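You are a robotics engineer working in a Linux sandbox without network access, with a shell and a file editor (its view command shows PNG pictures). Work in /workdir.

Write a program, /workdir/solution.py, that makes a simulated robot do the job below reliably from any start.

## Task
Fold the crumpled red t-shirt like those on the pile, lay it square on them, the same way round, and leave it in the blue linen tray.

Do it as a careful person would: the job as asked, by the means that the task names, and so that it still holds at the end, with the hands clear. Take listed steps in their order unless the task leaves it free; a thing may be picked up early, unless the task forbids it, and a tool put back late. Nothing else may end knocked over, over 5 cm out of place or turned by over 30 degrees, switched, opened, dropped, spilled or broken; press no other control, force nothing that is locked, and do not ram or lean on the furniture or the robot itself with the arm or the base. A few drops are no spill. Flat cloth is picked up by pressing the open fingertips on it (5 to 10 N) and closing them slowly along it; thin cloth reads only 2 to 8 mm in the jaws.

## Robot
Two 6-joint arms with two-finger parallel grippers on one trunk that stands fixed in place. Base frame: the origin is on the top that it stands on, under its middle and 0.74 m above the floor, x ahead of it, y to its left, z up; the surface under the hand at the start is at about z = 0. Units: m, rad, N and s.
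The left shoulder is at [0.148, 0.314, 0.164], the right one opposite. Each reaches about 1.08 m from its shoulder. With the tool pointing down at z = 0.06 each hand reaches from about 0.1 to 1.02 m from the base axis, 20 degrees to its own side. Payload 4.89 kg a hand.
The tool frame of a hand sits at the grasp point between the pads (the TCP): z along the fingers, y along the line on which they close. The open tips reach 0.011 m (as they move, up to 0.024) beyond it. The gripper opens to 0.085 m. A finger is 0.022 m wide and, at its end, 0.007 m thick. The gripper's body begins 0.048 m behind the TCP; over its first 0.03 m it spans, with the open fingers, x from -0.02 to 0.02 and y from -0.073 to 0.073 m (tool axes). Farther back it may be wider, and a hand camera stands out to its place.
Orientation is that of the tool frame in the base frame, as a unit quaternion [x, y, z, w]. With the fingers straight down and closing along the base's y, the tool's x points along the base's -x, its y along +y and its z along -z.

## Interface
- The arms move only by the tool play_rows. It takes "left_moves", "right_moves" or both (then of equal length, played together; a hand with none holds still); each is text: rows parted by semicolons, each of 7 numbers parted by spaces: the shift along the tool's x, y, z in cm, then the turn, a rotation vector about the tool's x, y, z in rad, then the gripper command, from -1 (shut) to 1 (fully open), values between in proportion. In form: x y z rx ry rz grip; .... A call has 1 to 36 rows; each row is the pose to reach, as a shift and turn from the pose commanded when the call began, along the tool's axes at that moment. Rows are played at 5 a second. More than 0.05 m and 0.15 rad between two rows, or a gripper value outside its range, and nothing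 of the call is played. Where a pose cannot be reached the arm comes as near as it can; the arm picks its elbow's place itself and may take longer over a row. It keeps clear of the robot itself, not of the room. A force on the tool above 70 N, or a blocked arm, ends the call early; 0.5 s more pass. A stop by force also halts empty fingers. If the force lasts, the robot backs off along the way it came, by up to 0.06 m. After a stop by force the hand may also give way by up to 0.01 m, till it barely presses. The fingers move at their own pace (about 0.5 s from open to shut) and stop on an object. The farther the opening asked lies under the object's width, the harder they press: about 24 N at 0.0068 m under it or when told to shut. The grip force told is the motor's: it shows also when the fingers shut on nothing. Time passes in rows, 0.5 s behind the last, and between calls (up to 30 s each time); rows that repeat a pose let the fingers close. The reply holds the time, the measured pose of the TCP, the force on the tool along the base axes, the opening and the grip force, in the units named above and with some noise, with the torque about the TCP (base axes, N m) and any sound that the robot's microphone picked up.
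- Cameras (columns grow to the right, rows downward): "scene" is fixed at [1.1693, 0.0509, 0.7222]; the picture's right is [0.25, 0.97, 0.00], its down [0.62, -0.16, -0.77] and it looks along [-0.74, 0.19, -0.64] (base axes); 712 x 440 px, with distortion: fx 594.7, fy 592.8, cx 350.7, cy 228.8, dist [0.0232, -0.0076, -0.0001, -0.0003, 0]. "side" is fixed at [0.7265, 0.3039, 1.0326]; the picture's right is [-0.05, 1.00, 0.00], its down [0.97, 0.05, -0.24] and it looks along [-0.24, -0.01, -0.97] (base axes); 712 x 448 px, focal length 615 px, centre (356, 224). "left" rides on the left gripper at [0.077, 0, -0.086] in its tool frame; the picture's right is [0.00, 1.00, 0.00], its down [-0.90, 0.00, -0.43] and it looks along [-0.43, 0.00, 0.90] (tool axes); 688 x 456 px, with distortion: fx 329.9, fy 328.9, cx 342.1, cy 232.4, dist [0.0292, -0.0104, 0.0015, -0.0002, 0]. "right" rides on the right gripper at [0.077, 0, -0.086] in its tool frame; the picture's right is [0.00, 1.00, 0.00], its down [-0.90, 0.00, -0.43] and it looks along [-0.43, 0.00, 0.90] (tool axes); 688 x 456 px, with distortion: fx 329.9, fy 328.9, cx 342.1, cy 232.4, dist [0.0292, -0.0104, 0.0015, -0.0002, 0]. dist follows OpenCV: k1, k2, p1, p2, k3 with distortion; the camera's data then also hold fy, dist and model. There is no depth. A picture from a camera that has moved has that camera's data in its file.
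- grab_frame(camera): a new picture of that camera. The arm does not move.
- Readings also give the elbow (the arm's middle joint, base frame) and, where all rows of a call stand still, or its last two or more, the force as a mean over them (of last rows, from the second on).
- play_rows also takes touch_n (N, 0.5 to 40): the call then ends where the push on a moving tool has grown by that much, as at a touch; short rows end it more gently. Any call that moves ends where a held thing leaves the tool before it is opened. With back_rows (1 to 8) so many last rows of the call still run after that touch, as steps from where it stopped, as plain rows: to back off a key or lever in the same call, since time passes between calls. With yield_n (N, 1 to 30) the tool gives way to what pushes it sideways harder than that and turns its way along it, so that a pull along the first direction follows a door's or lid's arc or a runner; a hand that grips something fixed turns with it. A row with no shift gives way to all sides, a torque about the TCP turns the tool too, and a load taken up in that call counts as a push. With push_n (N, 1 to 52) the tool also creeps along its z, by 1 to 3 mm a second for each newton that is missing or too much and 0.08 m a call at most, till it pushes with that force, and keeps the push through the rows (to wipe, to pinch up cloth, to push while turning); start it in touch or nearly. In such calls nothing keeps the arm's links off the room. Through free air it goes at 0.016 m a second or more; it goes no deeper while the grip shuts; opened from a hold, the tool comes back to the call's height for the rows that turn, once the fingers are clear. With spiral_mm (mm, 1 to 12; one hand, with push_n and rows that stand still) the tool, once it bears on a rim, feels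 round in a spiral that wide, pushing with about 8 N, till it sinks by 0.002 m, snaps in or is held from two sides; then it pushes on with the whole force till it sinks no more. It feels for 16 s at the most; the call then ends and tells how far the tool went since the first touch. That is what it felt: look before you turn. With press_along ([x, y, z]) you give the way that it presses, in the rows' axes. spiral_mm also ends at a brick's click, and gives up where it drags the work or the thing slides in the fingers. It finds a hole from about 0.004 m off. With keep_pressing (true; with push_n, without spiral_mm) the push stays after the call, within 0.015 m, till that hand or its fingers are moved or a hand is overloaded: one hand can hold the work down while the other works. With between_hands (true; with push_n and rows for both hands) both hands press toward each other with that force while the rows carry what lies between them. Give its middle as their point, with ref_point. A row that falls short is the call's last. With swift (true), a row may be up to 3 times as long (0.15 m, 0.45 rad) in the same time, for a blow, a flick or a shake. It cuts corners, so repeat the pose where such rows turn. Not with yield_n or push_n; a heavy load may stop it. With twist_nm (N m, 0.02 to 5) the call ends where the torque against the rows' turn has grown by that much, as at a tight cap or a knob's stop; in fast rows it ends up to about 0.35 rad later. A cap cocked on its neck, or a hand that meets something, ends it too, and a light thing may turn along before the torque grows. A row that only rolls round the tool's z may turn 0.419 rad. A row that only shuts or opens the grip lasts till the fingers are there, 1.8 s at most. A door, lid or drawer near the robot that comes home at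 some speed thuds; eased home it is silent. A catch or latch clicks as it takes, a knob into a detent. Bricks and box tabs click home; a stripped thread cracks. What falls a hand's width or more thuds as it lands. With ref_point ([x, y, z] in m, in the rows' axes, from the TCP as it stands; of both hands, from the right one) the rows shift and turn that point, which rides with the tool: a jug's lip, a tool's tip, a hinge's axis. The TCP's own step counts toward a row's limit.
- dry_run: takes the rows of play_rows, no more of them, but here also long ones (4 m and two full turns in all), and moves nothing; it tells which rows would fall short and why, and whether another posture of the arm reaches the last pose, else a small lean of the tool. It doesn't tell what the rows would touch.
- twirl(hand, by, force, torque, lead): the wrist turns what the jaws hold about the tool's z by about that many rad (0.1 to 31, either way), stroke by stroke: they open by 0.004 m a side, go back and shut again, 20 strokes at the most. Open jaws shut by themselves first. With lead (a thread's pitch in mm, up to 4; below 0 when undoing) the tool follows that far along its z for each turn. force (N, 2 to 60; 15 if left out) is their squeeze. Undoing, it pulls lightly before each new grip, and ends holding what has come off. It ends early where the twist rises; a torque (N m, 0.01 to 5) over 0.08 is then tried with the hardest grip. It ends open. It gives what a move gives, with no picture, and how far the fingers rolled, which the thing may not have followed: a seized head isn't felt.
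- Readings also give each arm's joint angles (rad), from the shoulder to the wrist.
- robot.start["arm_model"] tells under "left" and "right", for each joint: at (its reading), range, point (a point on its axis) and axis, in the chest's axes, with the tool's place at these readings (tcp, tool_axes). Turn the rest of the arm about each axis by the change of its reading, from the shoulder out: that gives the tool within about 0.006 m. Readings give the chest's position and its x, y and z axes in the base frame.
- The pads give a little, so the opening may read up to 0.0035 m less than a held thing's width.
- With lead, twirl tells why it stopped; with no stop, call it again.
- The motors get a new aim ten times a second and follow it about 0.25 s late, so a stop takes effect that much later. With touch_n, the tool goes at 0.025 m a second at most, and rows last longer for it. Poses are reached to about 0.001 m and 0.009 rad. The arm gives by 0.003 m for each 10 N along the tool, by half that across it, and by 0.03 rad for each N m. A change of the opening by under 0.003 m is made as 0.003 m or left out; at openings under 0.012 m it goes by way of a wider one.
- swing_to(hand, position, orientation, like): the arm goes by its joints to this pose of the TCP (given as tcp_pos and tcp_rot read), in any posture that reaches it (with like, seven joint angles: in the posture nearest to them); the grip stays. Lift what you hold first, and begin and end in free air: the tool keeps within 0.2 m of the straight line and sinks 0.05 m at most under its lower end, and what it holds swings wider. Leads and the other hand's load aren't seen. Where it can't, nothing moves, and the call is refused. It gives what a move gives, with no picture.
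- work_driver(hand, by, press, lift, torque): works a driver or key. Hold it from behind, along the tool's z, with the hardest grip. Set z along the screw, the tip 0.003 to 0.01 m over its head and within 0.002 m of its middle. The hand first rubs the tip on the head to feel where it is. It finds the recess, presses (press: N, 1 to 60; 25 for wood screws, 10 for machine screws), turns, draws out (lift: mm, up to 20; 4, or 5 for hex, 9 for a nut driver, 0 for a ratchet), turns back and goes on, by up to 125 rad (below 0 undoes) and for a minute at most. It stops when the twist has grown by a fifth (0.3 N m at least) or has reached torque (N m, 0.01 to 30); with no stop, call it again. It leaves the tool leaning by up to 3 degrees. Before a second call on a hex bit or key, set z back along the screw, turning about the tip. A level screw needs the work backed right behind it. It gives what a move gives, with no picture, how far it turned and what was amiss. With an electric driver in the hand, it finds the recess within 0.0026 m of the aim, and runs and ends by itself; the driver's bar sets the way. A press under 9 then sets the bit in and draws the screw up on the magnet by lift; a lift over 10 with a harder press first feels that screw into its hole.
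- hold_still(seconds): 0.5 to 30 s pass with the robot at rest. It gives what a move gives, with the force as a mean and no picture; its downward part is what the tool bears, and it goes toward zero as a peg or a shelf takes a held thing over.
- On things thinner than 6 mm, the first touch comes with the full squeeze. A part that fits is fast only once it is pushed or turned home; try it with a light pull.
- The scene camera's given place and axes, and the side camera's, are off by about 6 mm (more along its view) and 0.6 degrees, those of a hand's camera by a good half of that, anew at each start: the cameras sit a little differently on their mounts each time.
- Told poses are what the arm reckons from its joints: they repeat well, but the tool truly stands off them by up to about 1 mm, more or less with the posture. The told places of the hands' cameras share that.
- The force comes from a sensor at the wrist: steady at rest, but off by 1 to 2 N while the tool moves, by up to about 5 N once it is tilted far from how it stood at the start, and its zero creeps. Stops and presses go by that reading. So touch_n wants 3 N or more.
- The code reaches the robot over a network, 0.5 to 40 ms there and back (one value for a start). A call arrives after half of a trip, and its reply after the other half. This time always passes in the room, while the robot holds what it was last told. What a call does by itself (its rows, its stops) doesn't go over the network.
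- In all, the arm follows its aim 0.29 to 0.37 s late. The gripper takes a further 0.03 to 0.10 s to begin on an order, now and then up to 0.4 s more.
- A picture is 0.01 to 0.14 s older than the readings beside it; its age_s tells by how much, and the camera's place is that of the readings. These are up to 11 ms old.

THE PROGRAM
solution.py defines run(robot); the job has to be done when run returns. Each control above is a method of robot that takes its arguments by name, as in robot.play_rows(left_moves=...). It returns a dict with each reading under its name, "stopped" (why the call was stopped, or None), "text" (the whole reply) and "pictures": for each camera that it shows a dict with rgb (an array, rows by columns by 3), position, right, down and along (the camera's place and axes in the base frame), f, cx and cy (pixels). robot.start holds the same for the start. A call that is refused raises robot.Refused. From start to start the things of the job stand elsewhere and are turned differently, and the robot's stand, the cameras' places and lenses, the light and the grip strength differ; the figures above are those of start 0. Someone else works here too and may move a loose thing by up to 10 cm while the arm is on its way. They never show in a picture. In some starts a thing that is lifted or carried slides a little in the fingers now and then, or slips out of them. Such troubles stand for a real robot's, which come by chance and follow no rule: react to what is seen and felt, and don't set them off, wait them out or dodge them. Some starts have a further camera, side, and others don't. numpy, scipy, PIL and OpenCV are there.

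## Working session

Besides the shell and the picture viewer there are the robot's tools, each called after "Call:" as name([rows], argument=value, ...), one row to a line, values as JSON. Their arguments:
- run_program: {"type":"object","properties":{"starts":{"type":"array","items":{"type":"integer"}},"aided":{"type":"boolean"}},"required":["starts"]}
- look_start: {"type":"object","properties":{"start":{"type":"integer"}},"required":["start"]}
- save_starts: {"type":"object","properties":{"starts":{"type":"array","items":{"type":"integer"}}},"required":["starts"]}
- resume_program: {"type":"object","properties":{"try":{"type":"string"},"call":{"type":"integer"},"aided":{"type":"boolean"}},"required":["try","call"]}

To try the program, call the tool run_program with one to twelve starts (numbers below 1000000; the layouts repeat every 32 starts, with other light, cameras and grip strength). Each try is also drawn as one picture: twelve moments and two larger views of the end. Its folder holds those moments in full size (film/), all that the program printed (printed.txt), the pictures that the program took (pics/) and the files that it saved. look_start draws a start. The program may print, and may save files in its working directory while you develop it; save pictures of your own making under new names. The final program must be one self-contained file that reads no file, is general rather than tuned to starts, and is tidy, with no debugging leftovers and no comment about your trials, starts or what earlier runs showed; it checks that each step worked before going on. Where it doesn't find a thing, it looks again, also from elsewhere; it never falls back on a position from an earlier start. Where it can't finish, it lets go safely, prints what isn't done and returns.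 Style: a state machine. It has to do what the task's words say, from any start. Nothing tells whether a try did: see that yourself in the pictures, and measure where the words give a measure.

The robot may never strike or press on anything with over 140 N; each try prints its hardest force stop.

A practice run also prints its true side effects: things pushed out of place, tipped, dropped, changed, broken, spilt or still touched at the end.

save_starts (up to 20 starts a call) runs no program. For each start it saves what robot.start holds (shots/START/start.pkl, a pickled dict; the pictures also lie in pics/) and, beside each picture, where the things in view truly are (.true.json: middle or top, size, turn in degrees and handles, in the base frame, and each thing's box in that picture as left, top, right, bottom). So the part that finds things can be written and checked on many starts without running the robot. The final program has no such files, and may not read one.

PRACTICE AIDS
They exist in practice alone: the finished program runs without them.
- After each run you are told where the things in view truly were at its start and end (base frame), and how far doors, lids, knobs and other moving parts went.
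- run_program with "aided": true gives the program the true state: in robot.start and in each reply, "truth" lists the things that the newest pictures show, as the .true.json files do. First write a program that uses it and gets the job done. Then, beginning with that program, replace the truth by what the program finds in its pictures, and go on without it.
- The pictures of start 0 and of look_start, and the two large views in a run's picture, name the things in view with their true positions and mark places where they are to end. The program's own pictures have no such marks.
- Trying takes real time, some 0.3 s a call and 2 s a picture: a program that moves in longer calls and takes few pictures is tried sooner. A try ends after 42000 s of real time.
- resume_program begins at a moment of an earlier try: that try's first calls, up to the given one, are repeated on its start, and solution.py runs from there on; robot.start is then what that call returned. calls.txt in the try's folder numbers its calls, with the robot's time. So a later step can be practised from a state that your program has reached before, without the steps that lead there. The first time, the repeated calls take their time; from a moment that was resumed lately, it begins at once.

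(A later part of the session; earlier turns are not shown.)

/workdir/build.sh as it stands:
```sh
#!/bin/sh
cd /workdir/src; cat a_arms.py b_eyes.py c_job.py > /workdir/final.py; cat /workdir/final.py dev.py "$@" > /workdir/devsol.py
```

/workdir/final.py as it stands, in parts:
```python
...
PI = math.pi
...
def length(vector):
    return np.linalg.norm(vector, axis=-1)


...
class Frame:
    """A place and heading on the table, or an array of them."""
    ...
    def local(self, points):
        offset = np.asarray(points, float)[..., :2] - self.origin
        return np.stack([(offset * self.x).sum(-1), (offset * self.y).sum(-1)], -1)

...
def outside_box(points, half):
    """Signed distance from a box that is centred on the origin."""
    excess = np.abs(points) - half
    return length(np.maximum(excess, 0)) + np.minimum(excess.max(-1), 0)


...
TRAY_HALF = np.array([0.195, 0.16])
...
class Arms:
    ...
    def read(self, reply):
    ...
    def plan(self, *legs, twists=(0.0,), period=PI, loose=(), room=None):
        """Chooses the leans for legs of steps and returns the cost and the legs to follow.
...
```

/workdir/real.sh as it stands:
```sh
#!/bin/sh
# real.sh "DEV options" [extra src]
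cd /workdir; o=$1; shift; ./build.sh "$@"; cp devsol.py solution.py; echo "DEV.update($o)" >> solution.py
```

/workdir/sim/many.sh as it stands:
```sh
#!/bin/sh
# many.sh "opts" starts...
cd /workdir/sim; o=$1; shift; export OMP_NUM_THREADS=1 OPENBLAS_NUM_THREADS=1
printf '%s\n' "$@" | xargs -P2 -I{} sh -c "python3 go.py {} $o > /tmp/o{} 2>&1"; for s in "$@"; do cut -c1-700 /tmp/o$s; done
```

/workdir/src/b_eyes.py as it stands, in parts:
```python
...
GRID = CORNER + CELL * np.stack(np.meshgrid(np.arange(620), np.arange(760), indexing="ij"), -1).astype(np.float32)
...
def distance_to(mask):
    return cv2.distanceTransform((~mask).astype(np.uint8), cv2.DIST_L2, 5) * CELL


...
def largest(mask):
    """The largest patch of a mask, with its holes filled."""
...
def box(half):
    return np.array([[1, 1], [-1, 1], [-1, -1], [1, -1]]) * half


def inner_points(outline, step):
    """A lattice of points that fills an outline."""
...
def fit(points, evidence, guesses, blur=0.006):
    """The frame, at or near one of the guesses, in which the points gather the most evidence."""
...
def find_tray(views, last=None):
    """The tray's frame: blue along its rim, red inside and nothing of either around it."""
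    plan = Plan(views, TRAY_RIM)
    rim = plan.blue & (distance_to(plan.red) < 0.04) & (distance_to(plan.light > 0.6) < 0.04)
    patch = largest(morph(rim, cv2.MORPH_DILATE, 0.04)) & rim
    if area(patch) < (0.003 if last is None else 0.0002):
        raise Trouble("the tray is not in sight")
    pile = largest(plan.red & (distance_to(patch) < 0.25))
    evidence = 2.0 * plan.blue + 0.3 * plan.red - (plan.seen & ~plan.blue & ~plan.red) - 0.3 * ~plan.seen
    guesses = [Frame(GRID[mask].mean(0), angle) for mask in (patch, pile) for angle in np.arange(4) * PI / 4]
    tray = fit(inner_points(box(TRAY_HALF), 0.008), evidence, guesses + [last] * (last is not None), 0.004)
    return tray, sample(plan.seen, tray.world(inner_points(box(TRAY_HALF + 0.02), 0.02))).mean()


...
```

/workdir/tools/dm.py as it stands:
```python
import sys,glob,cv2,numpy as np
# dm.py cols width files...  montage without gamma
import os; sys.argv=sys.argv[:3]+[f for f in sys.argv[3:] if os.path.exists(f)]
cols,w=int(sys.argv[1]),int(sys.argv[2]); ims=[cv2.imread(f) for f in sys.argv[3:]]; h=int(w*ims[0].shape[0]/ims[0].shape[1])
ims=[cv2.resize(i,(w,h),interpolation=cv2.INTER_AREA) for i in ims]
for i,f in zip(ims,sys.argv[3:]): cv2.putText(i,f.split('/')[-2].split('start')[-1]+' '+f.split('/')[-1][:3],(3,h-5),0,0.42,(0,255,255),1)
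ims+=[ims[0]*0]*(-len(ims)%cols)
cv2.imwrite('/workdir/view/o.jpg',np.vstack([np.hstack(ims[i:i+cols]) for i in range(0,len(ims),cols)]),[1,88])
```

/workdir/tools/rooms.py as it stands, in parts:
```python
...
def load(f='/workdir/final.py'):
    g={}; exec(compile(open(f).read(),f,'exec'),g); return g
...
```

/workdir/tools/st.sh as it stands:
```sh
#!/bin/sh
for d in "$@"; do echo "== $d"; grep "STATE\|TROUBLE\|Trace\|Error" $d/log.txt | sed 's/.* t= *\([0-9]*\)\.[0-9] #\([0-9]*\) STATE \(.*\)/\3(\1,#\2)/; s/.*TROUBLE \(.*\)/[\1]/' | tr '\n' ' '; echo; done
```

View /workdir/view/o.jpg

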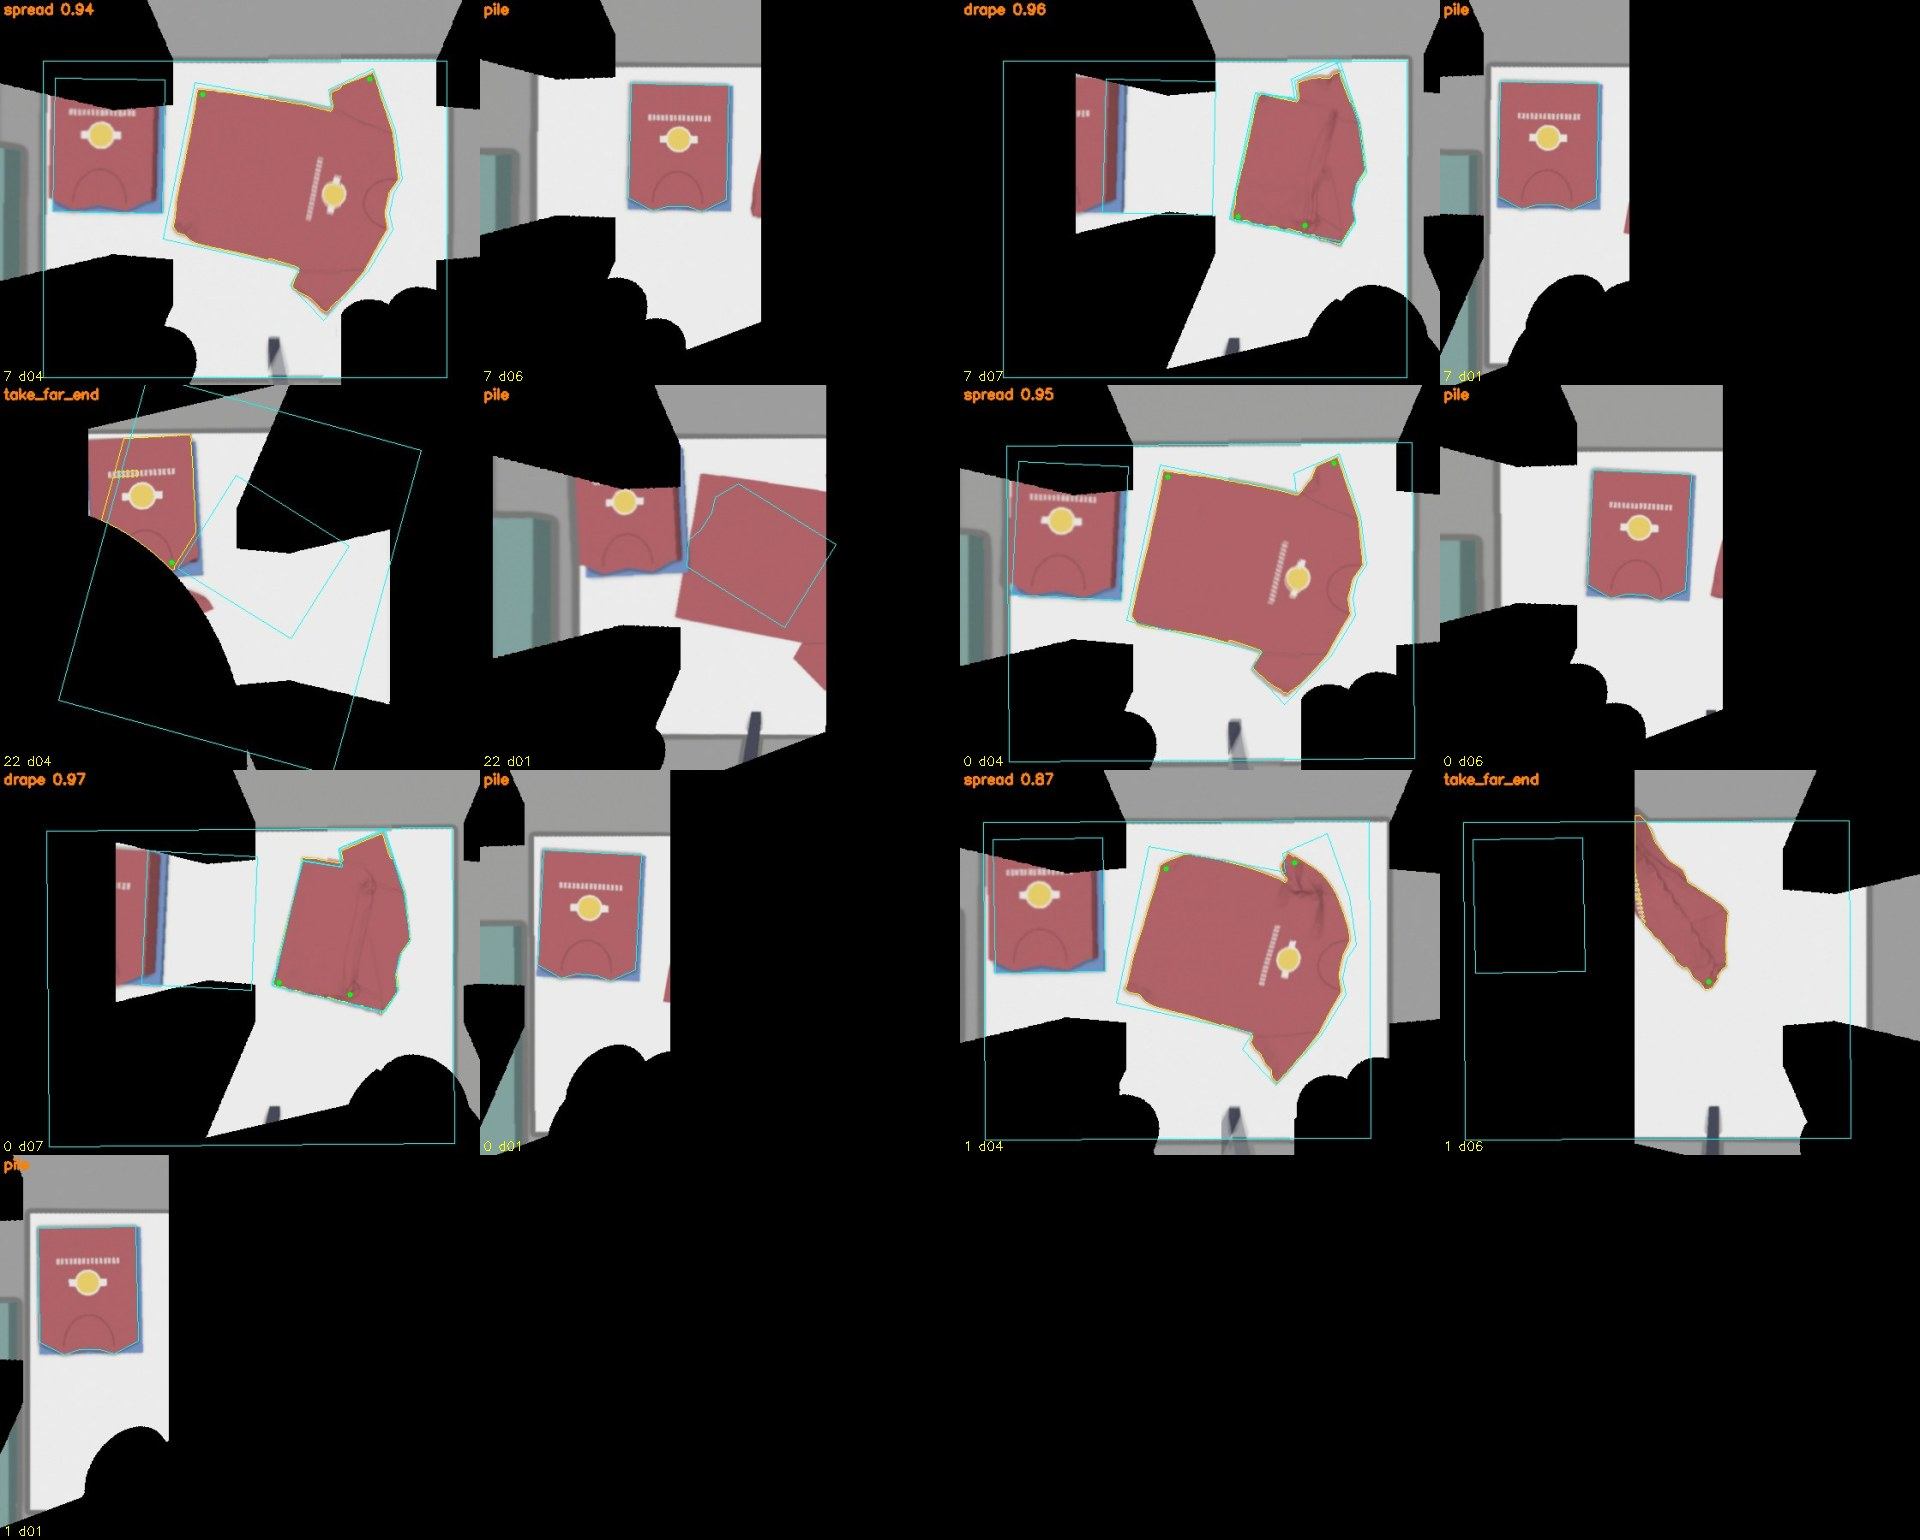

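```bash
cd /workdir && python3 - <<'EOF'
import glob,re,numpy as np
for f in sorted(glob.glob('runs/00[78]*/log.txt')):
    st=''; out=[]
    for l in open(f):
        if 'STATE' in l: st=l.split()[-1]
        if st=='spread' and ('push_n' in l or 'touch_n' in l):
            v=re.findall(r'\[([-\d., ]+)\]',l); P=[np.array(eval(x)) for x in v]
            out.append(('pinch' if 'push_n' in l else 'taut')+f' {np.linalg.norm(P[0]-P[2]):.3f}'+(f' F{P[1][1]},{P[3][1]} '+('STOP' if 'STOP' in l else 'nostop') if 'touch' in l else ''))
    print(f,out)
EOF
```

```text
runs/007_start0/log.txt ['pinch 0.473', 'taut 0.570 F-5.2,2.8 STOP']
runs/007_start1/log.txt ['pinch 0.451', 'taut 0.560 F-3.3,2.8 STOP']
runs/007_start13/log.txt []
runs/007_start22/log.txt ['pinch 0.469', 'taut 0.566 F-3.9,3.6 STOP']
runs/008_start0/log.txt ['pinch 0.463', 'taut 0.566 F-3.8,2.3 STOP', 'pinch 0.473', 'pinch 0.466', 'taut 0.533 F-3.9,2.1 STOP']
runs/008_start1/log.txt ['pinch 0.451', 'taut 0.580 F-4.4,3.9 STOP']
runs/008_start22/log.txt ['pinch 0.472', 'taut 0.582 F-4.7,4.1 STOP', 'pinch 0.507', 'taut 0.563 F-2.8,3.1 STOP']
runs/008_start7/log.txt ['pinch 0.470', 'taut 0.586 F-4.2,3.6 STOP', 'pinch 0.503', 'taut 0.583 F-2.4,2.2 nostop']
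```

```bash
cd /workdir && python3 - <<'EOF'
p='/workdir/src/b_eyes.py'; s=open(p).read()
s=s.replace('''    tray = fit(inner_points(box(TRAY_HALF), 0.008), evidence, guesses + [last] * (last is not None), 0.004)
''','''    if last is not None:
        guesses = [last] + [guess for guess in guesses if length(guess.origin - last.origin) < 0.13]
    tray = fit(inner_points(box(TRAY_HALF), 0.008), evidence, guesses, 0.004)
''')
open(p,'w').write(s)
EOF
./build.sh && sim/many.sh "states=8 'flat=(0.5,-0.06,-100,1)'" 2 3 12 17; ./real.sh "max_miss=1,states=26,film=1,tmax=150,raw=1"
```

```text
2 14s t=37 (np.False_, 'tray 0.000 edges(near far right left) [ 17.9 -30.   11.1  -7.7] fill 0.58 neck [-0.257 -0.091  0.002] up False top 0.077') [(30.0, 'HIT arms -0.011')]
   survey assess spread pull_out trail take_far_end lay_open [lay_open there is no room to lay the shirt out] recover
3 17s t=63 (np.False_, 'tray 0.323 edges(near far right left) [-2.2 -2.3  3.   2.1] fill 0.85 neck [-0.159 -0.025  0.04 ] up True top 0.088') []
   survey assess spread fold_hem measure fetch_tray drape check
12 14s t=37 (np.False_, 'tray 0.000 edges(near far right left) [ 18.5 -28.9   9.1  -5. ] fill 0.59 neck [-0.157 -0.152  0.044] up False top 0.090') [(29.9, 'HIT arms -0.010')]
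   survey assess spread pull_out trail take_far_end lay_open [lay_open there is no room to lay the shirt out] recover
17 16s t=63 (np.False_, 'tray 0.323 edges(near far right left) [-4.2 -0.4  3.   2. ] fill 0.85 neck [-0.084 -0.013  0.057] up True top 0.083') [(38.0, 'HIT box4 left -0.001 at [0.6  0.71 0.02]')]
   survey assess spread fold_hem measure fetch_tray drape check
```

```bash
cd /workdir && grep -v "edge" sim/out/2/log.txt | cut -c1-200; rm -f view/o.jpg; python3 tools/dm.py 4 480 sim/out/2/d0[2-5]* sim/out/12/d0[2-5]*; python3 - <<'EOF'
import json,glob
for st in range(32):
    th=sum([json.load(open(x))['things'] for x in glob.glob(f'/workdir/shots/{st}/pics/*.true.json')],[])
    d={t['name']:t for t in th}; print(st,d['blue linen tray']['centre'][:2],d['blue linen tray']['yaw'],d['red staff t-shirt']['centre'][:2],end=' | ')
EOF
```

```text
    3s t=  0.0 #0 STATE survey
    3s t=  1.7 #1   play  | [0.45, 0.346, 0.619] F[0.1, 0.0, -0.2] g0.085 | [0.45, -0.246, 0.619] F[0.1, 0.1, -0.1] g0.085
    3s t=  1.7 #3   tray (0.514,-0.055,80.4) seen 1.00
    3s t=  3.4 #4   play  | [0.514, -0.073, 0.46] F[0.2, -0.3, -0.0] g0.085 | [0.406, -0.42, 0.445] F[-0.8, -0.0, 0.8] g0.085
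    3s t=  3.4 #5   tray (0.514,-0.017,84.4) seen 1.00
    4s t=  3.4 #5   pile (0.515,-0.012,264.4)
    4s t=  3.4 #5   table (0.327,0.074,270.1) [0.588, 0.465]
    4s t=  3.4 #5   cloth area 0.321 hidden 0.0000 up False letters False at [0.499, -0.05]
    4s t=  3.4 #5 STATE assess
    4s t=  5.1 #6   play  | [0.499, 0.176, 0.579] F[-0.1, -0.1, 0.1] g0.085 | [0.499, -0.276, 0.579] F[0.3, -0.3, -0.3] g0.085
    5s t=  5.1 #8   cloth area 0.322 hidden 0.0000 up False letters False at [0.499, -0.05]
    5s t=  5.1 #8   match (0.561,0.274,259.9) iou 1.756
    5s t=  5.1 #8 STATE spread
    6s t=  5.1 #8 STATE pull_out
    7s t=  7.8 #9   play  | [0.138, -0.147, 0.021] F[-0.3, -0.2, -0.0] g0.0425 | [0.4, -0.42, 0.446] F[0.1, 0.0, 0.1] g0.085
    7s t=  9.1 #10   play push_n | [0.137, -0.148, 0.019] F[0.8, -0.8, 0.0] g0.003 | [0.4, -0.42, 0.446] F[0.1, 0.0, -0.3] g0.085
    8s t= 10.8 #11   play  | [0.319, -0.098, 0.321] F[0.3, 0.1, -0.5] g0.003 | [0.4, -0.42, 0.446] F[0.1, 0.5, -0.8] g0.085
    8s t= 10.8 #11 STATE trail
   10s t= 16.7 #12   play  | [0.666, 0.745, 0.292] F[-1.6, -1.9, -1.8] g0.003 | [0.4, -0.42, 0.446] F[0.1, 0.1, 0.5] g0.085
   10s t= 16.7 #12 STATE take_far_end
   10s t= 18.6 #13   play  | [0.666, 0.745, 0.292] F[-0.9, -1.3, -1.7] g0.003 | [0.337, 0.261, 0.499] F[0.6, 0.2, 0.6] g0.085
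   11s t= 18.6 #14   cloth area 0.098 hidden 0.0066 up True letters True at [0.537, 0.387]
   11s t= 21.7 #15   play  | [0.666, 0.745, 0.292] F[-0.7, -1.5, -1.4] g0.003 | [0.328, 0.153, 0.025] F[-0.2, 0.4, -0.1] g0.0425
   12s t= 23.0 #16   play push_n | [0.666, 0.745, 0.292] F[-1.6, -2.0, -1.3] g0.003 | [0.328, 0.153, 0.023] F[-0.5, 0.8, -0.2] g0.003
   13s t= 26.5 #17   play  | [0.474, 0.364, 0.64] F[0.2, -1.5, -1.4] g0.003 | [0.48, -0.364, 0.641] F[0.4, 1.2, -0.3] g0.003
   13s t= 28.5 #18   play touch_n | [0.474, 0.4, 0.64] F[1.0, -7.5, -0.3] g0.003 | [0.48, -0.4, 0.641] F[-0.2, 8.2, -0.6] g0.003 STOP touch
   13s t= 28.5 #18 STATE lay_open
   13s t= 28.5 #18 TROUBLE lay_open there is no room to lay the shirt out
   13s t= 28.5 #18 STATE recover
   14s t= 30.0 #19   play  | [0.474, 0.4, 0.64] F[-1.5, -0.5, -0.4] g0.0425 | [0.48, -0.4, 0.641] F[-0.9, -0.5, -1.2] g0.003
   16s t= 35.9 #20   play  | [0.412, 0.432, 0.439] F[0.3, -0.5, -0.6] g0.085 | [0.374, 0.413, 0.173] F[-0.4, -0.1, -0.1] g0.003
   17s t= 37.4 #21   play  | [0.412, 0.432, 0.549] F[-0.1, -0.5, 0.4] g0.0425 | [0.374, 0.413, 0.283] F[-0.0, -0.0, -0.3] g0.0425
   17s t= 37.4 #21 END
0 [0.546, 0.483] 86.0 [0.56, 0.015] | 1 [0.578, 0.546] 90.0 [0.572, 0.05] | 2 [0.555, 0.489] 92.0 [0.632, 0.009] | 3 [0.632, 0.531] 93.0 [0.699, 0.075] | 4 [0.529, 0.297] 49.0 [0.259, -0.034] | 5 [0.578, 0.433] 86.0 [0.663, 0.045] | 6 [0.587, 0.434] 91.0 [0.648, 0.033] | 7 [0.55, 0.488] 88.0 [0.637, 0.125] | 8 [0.53, 0.544] 90.0 [0.631, 0.158] | 9 [0.569, 0.344] 46.0 [0.268, 0.051] | 10 [0.582, 0.439] 90.0 [0.614, 0.038] | 11 [0.635, 0.391] 92.0 [0.701, 0.014] | 12 [0.58, 0.483] 90.0 [0.684, 0.105] | 13 [0.561, 0.542] 90.0 [0.668, 0.123] | 14 [0.617, 0.439] 90.0 [0.684, -0.061] | 15 [0.623, 0.484] 90.0 [0.63, 0.102] | 16 [0.56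, 0.481] 95.0 [0.688, 0.089] | 17 [0.581, 0.539] 91.0 [0.651, 0.098] | 18 [0.564, 0.537] 90.0 [0.618, 0.13] | 19 [0.577, 0.433] 90.0 [0.637, -0.035] | 20 [0.624, 0.489] 92.0 [0.65, -0.008] | 21 [0.628, 0.381] 92.0 [0.656, -0.059] | 22 [0.608, 0.384] 92.0 [0.64, -0.015] | 23 [0.534, 0.303] 45.0 [0.235, -0.057] | 24 [0.626, 0.385] 86.0 [0.668, -0.021] | 25 [0.595, 0.546] 90.0 [0.58, 0.138] | 26 [0.627, 0.531] 94.0 [0.675, 0.138] | 27 [0.596, 0.442] 91.0 [0.591, 0.036] | 28 [0.563, 0.338] 48.0 [0.266, -0.008] | 29 [0.53, 0.294] 41.0 [0.27, -0.107] | 30 [0.584, 0.489] 89.0 [0.652, 0.042] | 31 [0.631, 0.492] 90.0 [0.637, 0.103] | 
```

View /workdir/view/o.jpg

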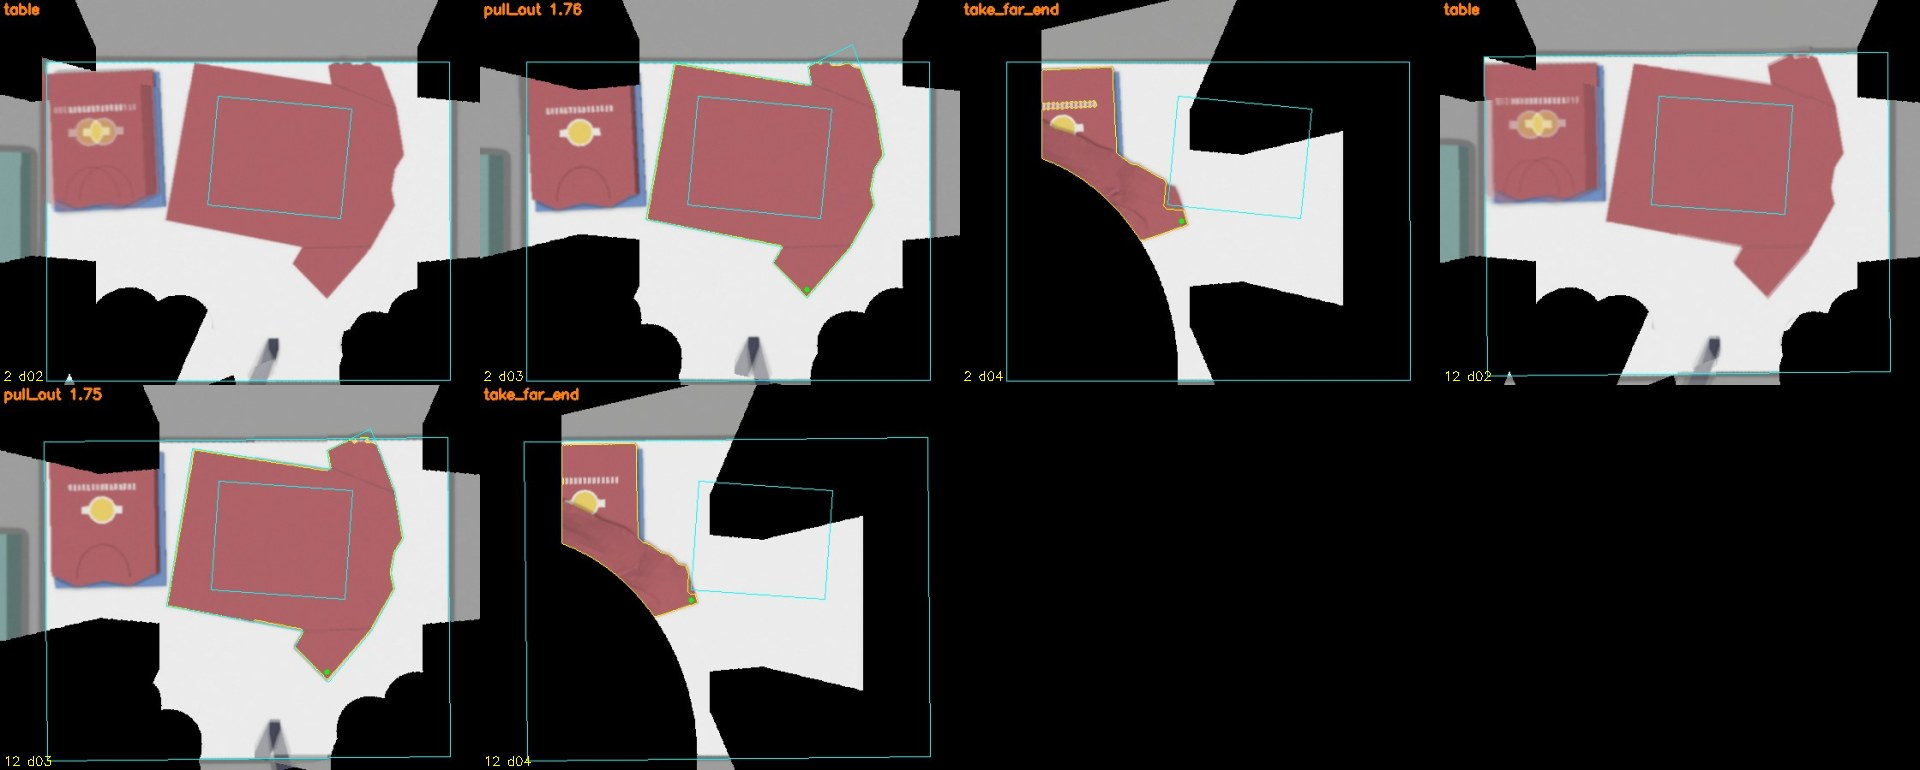

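```bash
cd /workdir && python3 - <<'EOF'
p='/workdir/src/b_eyes.py'; s=open(p).read()
def cut(a,b,new):
    global s
    i=s.index(a); j=s.index(b,i) if b else len(s); s=s[:i]+new+s[j:]
cut('    pile = largest(plan.red & (distance_to(patch) < 0.25))','    if last is not None:\n        guesses','''    near = np.minimum(distance_to(patch), distance_to(plan.yellow & (distance_to(patch) < 0.25))) < 0.2
    if last is not None:
        near |= outside_box(last.local(GRID), TRAY_HALF) < 0.02
    pile = plan.red & near
    evidence = 2.0 * (plan.blue | plan.yellow) + 0.3 * pile - (plan.seen & ~plan.blue & ~pile)
    guesses = [Frame(GRID[mask].mean(0), angle) for mask in (patch, pile, plan.yellow & near) if mask.any()
               for angle in np.arange(4) * PI / 4]
''')
open(p,'w').write(s)
EOF
./build.sh && sim/many.sh "states=8 'flat=(0.5,-0.06,-100,1)'" 2 12; sim/many.sh "states=1" 22 4 9 13; grep -h "tray\|pile" sim/out/*/log.txt | grep -v STATE | head -40
```

```text
2 20s t=63 (np.False_, 'tray 0.265 edges(near far right left) [-2.8 -0.8  3.3  1.8] fill 0.82 neck [-0.148  0.033  0.045] up True top 0.079') []
   survey assess spread fold_hem measure fetch_tray drape check
12 16s t=62 (np.False_, 'tray 0.000 edges(near far right left) [ 15.2  -4.6  71.4 -34.5] fill 0.28 neck [-0.217 -0.824  0.002] up False top 0.032') []
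   survey assess spread fold_hem spread assess spread fold_hem
22 4s t=3 (np.False_, 'tray 0.000 edges(near far right left) [ -8.4  -6.5  39.1 -39.8] fill 0.72 neck [ 0.065 -0.46   0.019] up False top 0.068') []
   survey
4 4s t=3 (np.False_, 'tray 0.000 edges(near far right left) [ -3.7  -7.2  45.7 -45.9] fill 0.50 neck [ 0.018 -0.494  0.014] up True top 0.056') []
   survey
9 4s t=3 (np.False_, 'tray 0.000 edges(near far right left) [ -2.5  -7.8  39.4 -43.3] fill 0.67 neck [ 0.035 -0.409  0.026] up True top 0.063') []
   survey
13 4s t=3 (np.False_, 'tray 0.000 edges(near far right left) [-18.3   2.1  43.4 -43. ] fill 0.58 neck [ 0.046 -0.51   0.003] up True top 0.073') []
   survey
    1s t=  1.7 #3   tray (0.548,0.479,-2.8) seen 0.92
    1s t=  3.4 #5   tray (0.547,0.478,-2.9) seen 1.00
    1s t=  3.4 #5   pile (0.547,0.480,-2.8)
   14s t= 53.3 #36   tray (0.547,0.478,-2.8) seen 1.00
   15s t= 63.3 #41   tray (0.534,0.216,-2.8) seen 1.00
   15s t= 63.3 #41   pile (0.533,0.218,-2.8)
    1s t=  1.7 #3   tray (0.578,0.540,1.0) seen 0.85
    1s t=  3.4 #5   tray (0.578,0.539,0.8) seen 1.00
    1s t=  3.4 #5   pile (0.577,0.541,1.1)
    1s t=  1.7 #3   tray (0.581,0.477,1.1) seen 0.90
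    1s t=  3.4 #5   tray (0.580,0.475,1.0) seen 1.00
    1s t=  3.4 #5   pile (0.579,0.477,1.0)
    5s t=  1.7 #3   tray (0.569,0.534,0.7) seen 0.87
    6s t=  3.4 #5   tray (0.568,0.534,180.8) seen 1.00
    6s t=  3.4 #5   pile (0.566,0.536,0.8)
    3s t=  1.7 #3   tray (0.585,0.535,2.0) seen 0.85
    3s t=  3.4 #5   tray (0.585,0.533,1.8) seen 1.00
    4s t=  3.4 #5   pile (0.584,0.535,1.9)
   12s t= 36.1 #25   tray (0.586,0.533,1.7) seen 1.00
   13s t= 46.8 #30   tray (0.596,0.210,1.9) seen 1.00
   13s t= 46.8 #30   pile (0.596,0.212,1.9)
    1s t=  1.7 #3   tray (0.558,0.483,2.8) seen 0.92
    1s t=  3.4 #5   tray (0.557,0.481,2.7) seen 1.00
    1s t=  3.4 #5   pile (0.556,0.484,2.8)
   11s t= 36.1 #25   tray (0.557,0.481,2.8) seen 1.00
   14s t= 46.2 #30   tray (0.571,0.217,2.7) seen 1.00
   14s t= 46.2 #30   pile (0.570,0.219,2.8)
    2s t=  1.7 #3   tray (0.610,0.375,3.1) seen 0.96
    3s t=  3.4 #5   tray (0.610,0.376,2.8) seen 1.00
    3s t=  3.4 #5   pile (0.609,0.377,3.0)
    3s t=  1.7 #3   tray (0.634,0.527,2.9) seen 0.79
    3s t=  3.4 #5   tray (0.634,0.526,2.8) seen 1.00
    4s t=  3.4 #5   pile (0.634,0.528,3.0)
   12s t= 36.1 #25   tray (0.635,0.526,2.8) seen 1.00
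   13s t= 46.8 #30   tray (0.652,0.203,2.8) seen 1.00
   13s t= 46.8 #30   pile (0.650,0.205,3.0)
    4s t=  1.7 #3   tray (0.524,0.290,-39.9) seen 1.00
    5s t=  3.4 #5   tray (0.522,0.291,139.6) seen 0.99
    6s t=  3.4 #5   pile (0.523,0.292,-40.1)
    1s t=  1.7 #3   tray (0.548,0.481,-1.1) seen 0.93
```

```bash
cd /workdir && ./real.sh "max_miss=1,states=26,film=1,tmax=150,raw=1"
```

```text
(no output)
```

Call:
run_program(starts=[2,3,12,21], aided=true)

```text
start 2: the program ran to its end; ended at 222 s after 113 calls; force stops 0; side effects: none; picture: runs/009_start2/film.png
truly, at the start (base frame, m): blue linen tray inside top [0.555, 0.489, 0.004], turned 92.0 degrees; red staff t-shirt middle [0.632, 0.009, 0.039], its own corners (two of the hem, then the upper outer ends) [[0.76, -0.025, 0.002], [0.68, -0.007, 0.002], [0.64, 0.078, 0.001], [0.721, -0.106, 0.001]], the middle of its top edge [0.511, 0.009, 0.002], 14% lying open; folded staff t-shirt middle [0.556, 0.485, 0.033], turned 93.0 degrees; folded staff t-shirt middle [0.55, 0.487, 0.013], turned 91.0 degrees; blue linen tray middle [0.555, 0.489, 0.005], turned 92.0 degrees; burger press plunger middle [0.49, 0.82, 0.302], slid to -0.0 (shut 0.0, open 0.085)
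truly, at the end (base frame, m): blue linen tray inside top [0.555, 0.489, 0.004], turned 92.0 degrees; red staff t-shirt middle [0.32, -0.079, 0.008], its own corners (two of the hem, then the upper outer ends) [[0.128, 0.046, 0.024], [0.241, -0.239, 0.007], [0.269, -0.105, 0.005], [0.148, 0.13, 0.004]], the middle of its top edge [0.182, -0.211, 0.002], 43% lying open; burger press plunger middle [0.49, 0.82, 0.302], slid to -0.0 (shut 0.0, open 0.085)
truly, parts that move: burger press plunger slides from 0 (shut) to 85 (open) mm: -0 at the start, -0 to -0 on the way, -0 at the end; salad spinner basket turns from 0 (shut) to 360 (open) degrees: -0 at the start, -0 to -0 on the way, -0 at the end; salad spinner lid turns from 0 (shut) to 105 (open) degrees: -0 at the start, -0 to -0 on the way, -0 at the end

start 3: the program ran to its end; ended at 201 s after 97 calls; force stops 0; side effects: staff tee on the floor; picture: runs/009_start3/film.png
truly, at the start (base frame, m): blue linen tray inside top [0.632, 0.531, 0.004], turned 93.0 degrees; red staff t-shirt middle [0.699, 0.075, 0.039], its own corners (two of the hem, then the upper outer ends) [[0.82, 0.021, 0.002], [0.744, 0.052, 0.002], [0.718, 0.142, 0.001], [0.768, -0.053, 0.001]], the middle of its top edge [0.58, 0.096, 0.002], 14% lying open; folded staff t-shirt middle [0.634, 0.528, 0.033], turned 93.0 degrees; folded staff t-shirt middle [0.627, 0.529, 0.013], turned 92.0 degrees; burger press plunger middle [0.49, 0.87, 0.302], slid to -0.0 (shut 0.0, open 0.085); blue linen tray middle [0.632, 0.531, 0.005], turned 93.0 degrees
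truly, at the end (base frame, m): blue linen tray inside top [0.631, 0.512, 0.004], turned 92.0 degrees; red staff t-shirt middle [0.882, 0.326, -0.711], its own corners (two of the hem, then the upper outer ends) [[1.03, 0.338, -0.723], [0.928, 0.352, -0.647], [0.802, 0.204, -0.735], [1.021, 0.231, -0.735]], the middle of its top edge [0.787, 0.29, -0.738], 18% lying open
truly, parts that move: burger press plunger slides from 0 (shut) to 85 (open) mm: -0 at the start, -0 to -0 on the way, -0 at the end; fork drawer slides from 0 (shut) to 352 (open) mm: 0 at the start, 0 to 0 on the way, 0 at the end; towel drawer slides from 0 (shut) to 352 (open) mm: 0 at the start, 0 to 0 on the way, 0 at the end

start 12: the program ran to its end; ended at 156 s after 80 calls; force stops 0; side effects: none; picture: runs/009_start12/film.png
truly, at the start (base frame, m): blue linen tray inside top [0.58, 0.483, 0.004], turned 90.0 degrees; red staff t-shirt middle [0.684, 0.105, 0.039], its own corners (two of the hem, then the upper outer ends) [[0.773, 0.007, 0.002], [0.716, 0.066, 0.002], [0.728, 0.159, 0.001], [0.697, -0.04, 0.001]], the middle of its top edge [0.582, 0.171, 0.002], 14% lying open; folded staff t-shirt middle [0.581, 0.479, 0.033], turned 91.0 degrees; burger press plunger middle [0.49, 0.82, 0.302], slid to -0.0 (shut 0.0, open 0.085); folded staff t-shirt middle [0.572, 0.483, 0.013], turned 89.0 degrees; blue linen tray middle [0.58, 0.483, 0.005], turned 90.0 degrees
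truly, at the end (base frame, m): blue linen tray inside top [0.58, 0.483, 0.004], turned 90.0 degrees; red staff t-shirt middle [0.466, -0.172, 0.01], its own corners (two of the hem, then the upper outer ends) [[0.377, -0.23, 0.032], [0.607, -0.254, 0.012], [0.734, -0.304, 0.002], [0.45, -0.279, 0.012]], the middle of its top edge [0.42, -0.314, 0.002], 41% lying open; folded staff t-shirt middle [0.581, 0.479, 0.033], turned 91.0 degrees; folded staff t-shirt middle [0.572, 0.483, 0.013], turned 89.0 degrees; blue linen tray middle [0.58, 0.483, 0.005], turned 90.0 degrees; burger press plunger middle [0.49, 0.82, 0.302], slid to -0.0 (shut 0.0, open 0.085); mince ball middle [0.515, 0.989, 0.153], turned 90.0 degrees; side plate middle [0.495, 1.015, 0.134], turned 90.0 degrees
truly, parts that move: burger press plunger slides from 0 (shut) to 85 (open) mm: -0 at the start, -0 to -0 on the way, -0 at the end; salad spinner basket turns from 0 (shut) to 360 (open) degrees: -0 at the start, -0 to -0 on the way, -0 at the end

start 21: the program ran to its end; ended at 160 s after 79 calls; force stops 0; side effects: pile tray was pushed out of place; picture: runs/009_start21/film.png
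truly, at the start (base frame, m): blue linen tray inside top [0.628, 0.381, 0.004], turned 92.0 degrees; red staff t-shirt middle [0.656, -0.059, 0.039], its own corners (two of the hem, then the upper outer ends) [[0.774, -0.118, 0.002], [0.699, -0.084, 0.002], [0.677, 0.006, 0.001], [0.72, -0.19, 0.001]], the middle of its top edge [0.537, -0.035, 0.002], 14% lying open; burger press plunger middle [0.49, 0.72, 0.302], slid to -0.0 (shut 0.0, open 0.085); folded staff t-shirt middle [0.629, 0.377, 0.033], turned 93.0 degrees; folded staff t-shirt middle [0.622, 0.379, 0.013], turned 91.0 degrees; blue linen tray middle [0.628, 0.381, 0.005], turned 92.0 degrees; mince ball middle [0.515, 0.889, 0.153], turned 90.0 degrees; salad spinner lid middle [0.205, 0.755, 0.255], turned to -0.0 degrees (shut 0.0, open 105.0); side plate middle [0.495, 0.915, 0.134], turned 90.0 degrees
truly, at the end (base frame, m): blue linen tray inside top [0.632, 0.232, 0.004], turned 92.0 degrees; red staff t-shirt middle [0.497, -0.257, 0.011], its own corners (two of the hem, then the upper outer ends) [[0.492, -0.325, 0.044], [0.636, -0.096, 0.016], [0.726, -0.173, 0.001], [0.585, -0.304, 0.023]], the middle of its top edge [0.541, -0.387, 0.017], 40% lying open
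truly, parts that move: burger press plunger slides from 0 (shut) to 85 (open) mm: -0 at the start, -0 to -0 on the way, -0 at the end; salad spinner lid turns from 0 (shut) to 105 (open) degrees: -0 at the start, -0 to -0 on the way, -0 at the end; fork drawer slides from 0 (shut) to 352 (open) mm: 0 at the start, 0 to 0 on the way, 0 at the end; towel drawer slides from 0 (shut) to 352 (open) mm: 0 at the start, 0 to 0 on the way, 0 at the end
```

```bash
cd /workdir; tools/st.sh runs/009_*; rm -f view/o.jpg; python3 tools/dm.py 4 480 runs/009_start3/d0[3-9]* runs/009_start3/d1* runs/009_start21/d0[3-9]* runs/009_start21/d1*
```

```text
== runs/009_start12
survey(0,#0) pull_out(4,#5) trail(18,#12) take_far_end(26,#14) lay_open(47,#24) assess(56,#29) spread(59,#32) fold_hem(86,#39) measure(103,#47) fetch_tray(106,#50) [fetch_tray the tray does not go where it is pushed] recover(156,#80) 
== runs/009_start2
survey(0,#0) pull_out(4,#5) trail(14,#12) take_far_end(21,#14) trail(36,#24) take_far_end(42,#26) lay_open(60,#36) assess(69,#41) spread(72,#44) fold_hem(98,#51) spread(100,#54) pull_out(100,#54) trail(109,#58) take_far_end(116,#60) lay_open(136,#70) assess(145,#75) spread(148,#78) fold_hem(172,#85) measure(192,#93) fetch_tray(195,#96) [fetch_tray the arms cannot make the move] recover(221,#113) 
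== runs/009_start21
survey(0,#0) pull_out(4,#5) trail(18,#12) take_far_end(25,#14) trail(39,#24) take_far_end(46,#26) lay_open(65,#36) assess(73,#41) spread(77,#44) assess(101,#51) spread(104,#54) fold_hem(126,#61) measure(144,#69) fetch_tray(147,#72) drape(160,#79) [drape the arms cannot take the shirt to the pile] recover(160,#79) 
== runs/009_start3
survey(0,#0) pull_out(4,#5) trail(15,#12) take_far_end(22,#14) trail(36,#24) take_far_end(42,#26) lay_open(57,#36) assess(65,#41) spread(68,#44) fold_hem(96,#51) spread(100,#54) fold_hem(125,#61) measure(143,#69) fetch_tray(145,#72) drape(161,#79) check(183,#86) finish(185,#89) 
```

View /workdir/view/o.jpg

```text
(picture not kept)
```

```bash
cd /workdir && rm -f view/o.jpg; python3 tools/dm.py 4 480 runs/009_start2/d0[4-9]* runs/009_start2/d1* runs/009_start12/d0[4-9]* runs/009_start12/d1*; ls runs/009_start3 | tr '\n' ' '
```

```text
c012_pull_out.jpg c014_trail.jpg c016_take_far_end.jpg c019_take_far_end.jpg c022_take_far_end.jpg c024_take_far_end.jpg c026_trail.jpg c028_take_far_end.jpg c031_take_far_end.jpg c034_take_far_end.jpg c036_take_far_end.jpg c038_lay_open.jpg c040_lay_open.jpg c048_spread.jpg c050_spread.jpg c058_spread.jpg c060_spread.jpg c068_fold_hem.jpg c083_drape.jpg c085_drape.jpg calls.txt d01_pile.jpg d02_table.jpg d03_pull_out.jpg d04_take_far_end.jpg d05_take_far_end.jpg d06_spread.jpg d07_spread.jpg d08_fold_hem.jpg d09_pile.jpg d10_drape.jpg d11_check.jpg film film.png log.txt pics printed.txt r003_survey0.jpg r003_survey0.pkl r003_survey1.jpg r003_survey1.pkl r005_survey0.jpg r005_survey0.pkl r054_fold_hem0.jpg r054_fold_hem0.pkl r054_fold_hem1.jpg r054_fold_hem1.pkl r064_fold_hem0.jpg r064_fold_hem0.pkl r064_fold_hem1.jpg r064_fold_hem1.pkl r072_measure0.jpg r072_measure0.pkl r072_measure1.jpg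 r072_measure1.pkl r074_fetch_tray0.jpg r074_fetch_tray0.pkl r079_fetch_tray0.jpg r079_fetch_tray0.pkl r089_check0.jpg r089_check0.pkl r089_check1.jpg r089_check1.pkl r091_finish0.jpg r091_finish0.pkl r096_finish0.jpg r096_finish0.pkl s000_survey.pkl s005_pull_out.pkl s012_trail.pkl s014_take_far_end.pkl s024_trail.pkl s026_take_far_end.pkl s036_lay_open.pkl s041_assess.pkl s044_spread.pkl s051_fold_hem.pkl s054_spread.pkl s061_fold_hem.pkl s069_measure.pkl s072_fetch_tray.pkl s079_drape.pkl s086_check.pkl s089_finish.pkl solution.py 
```

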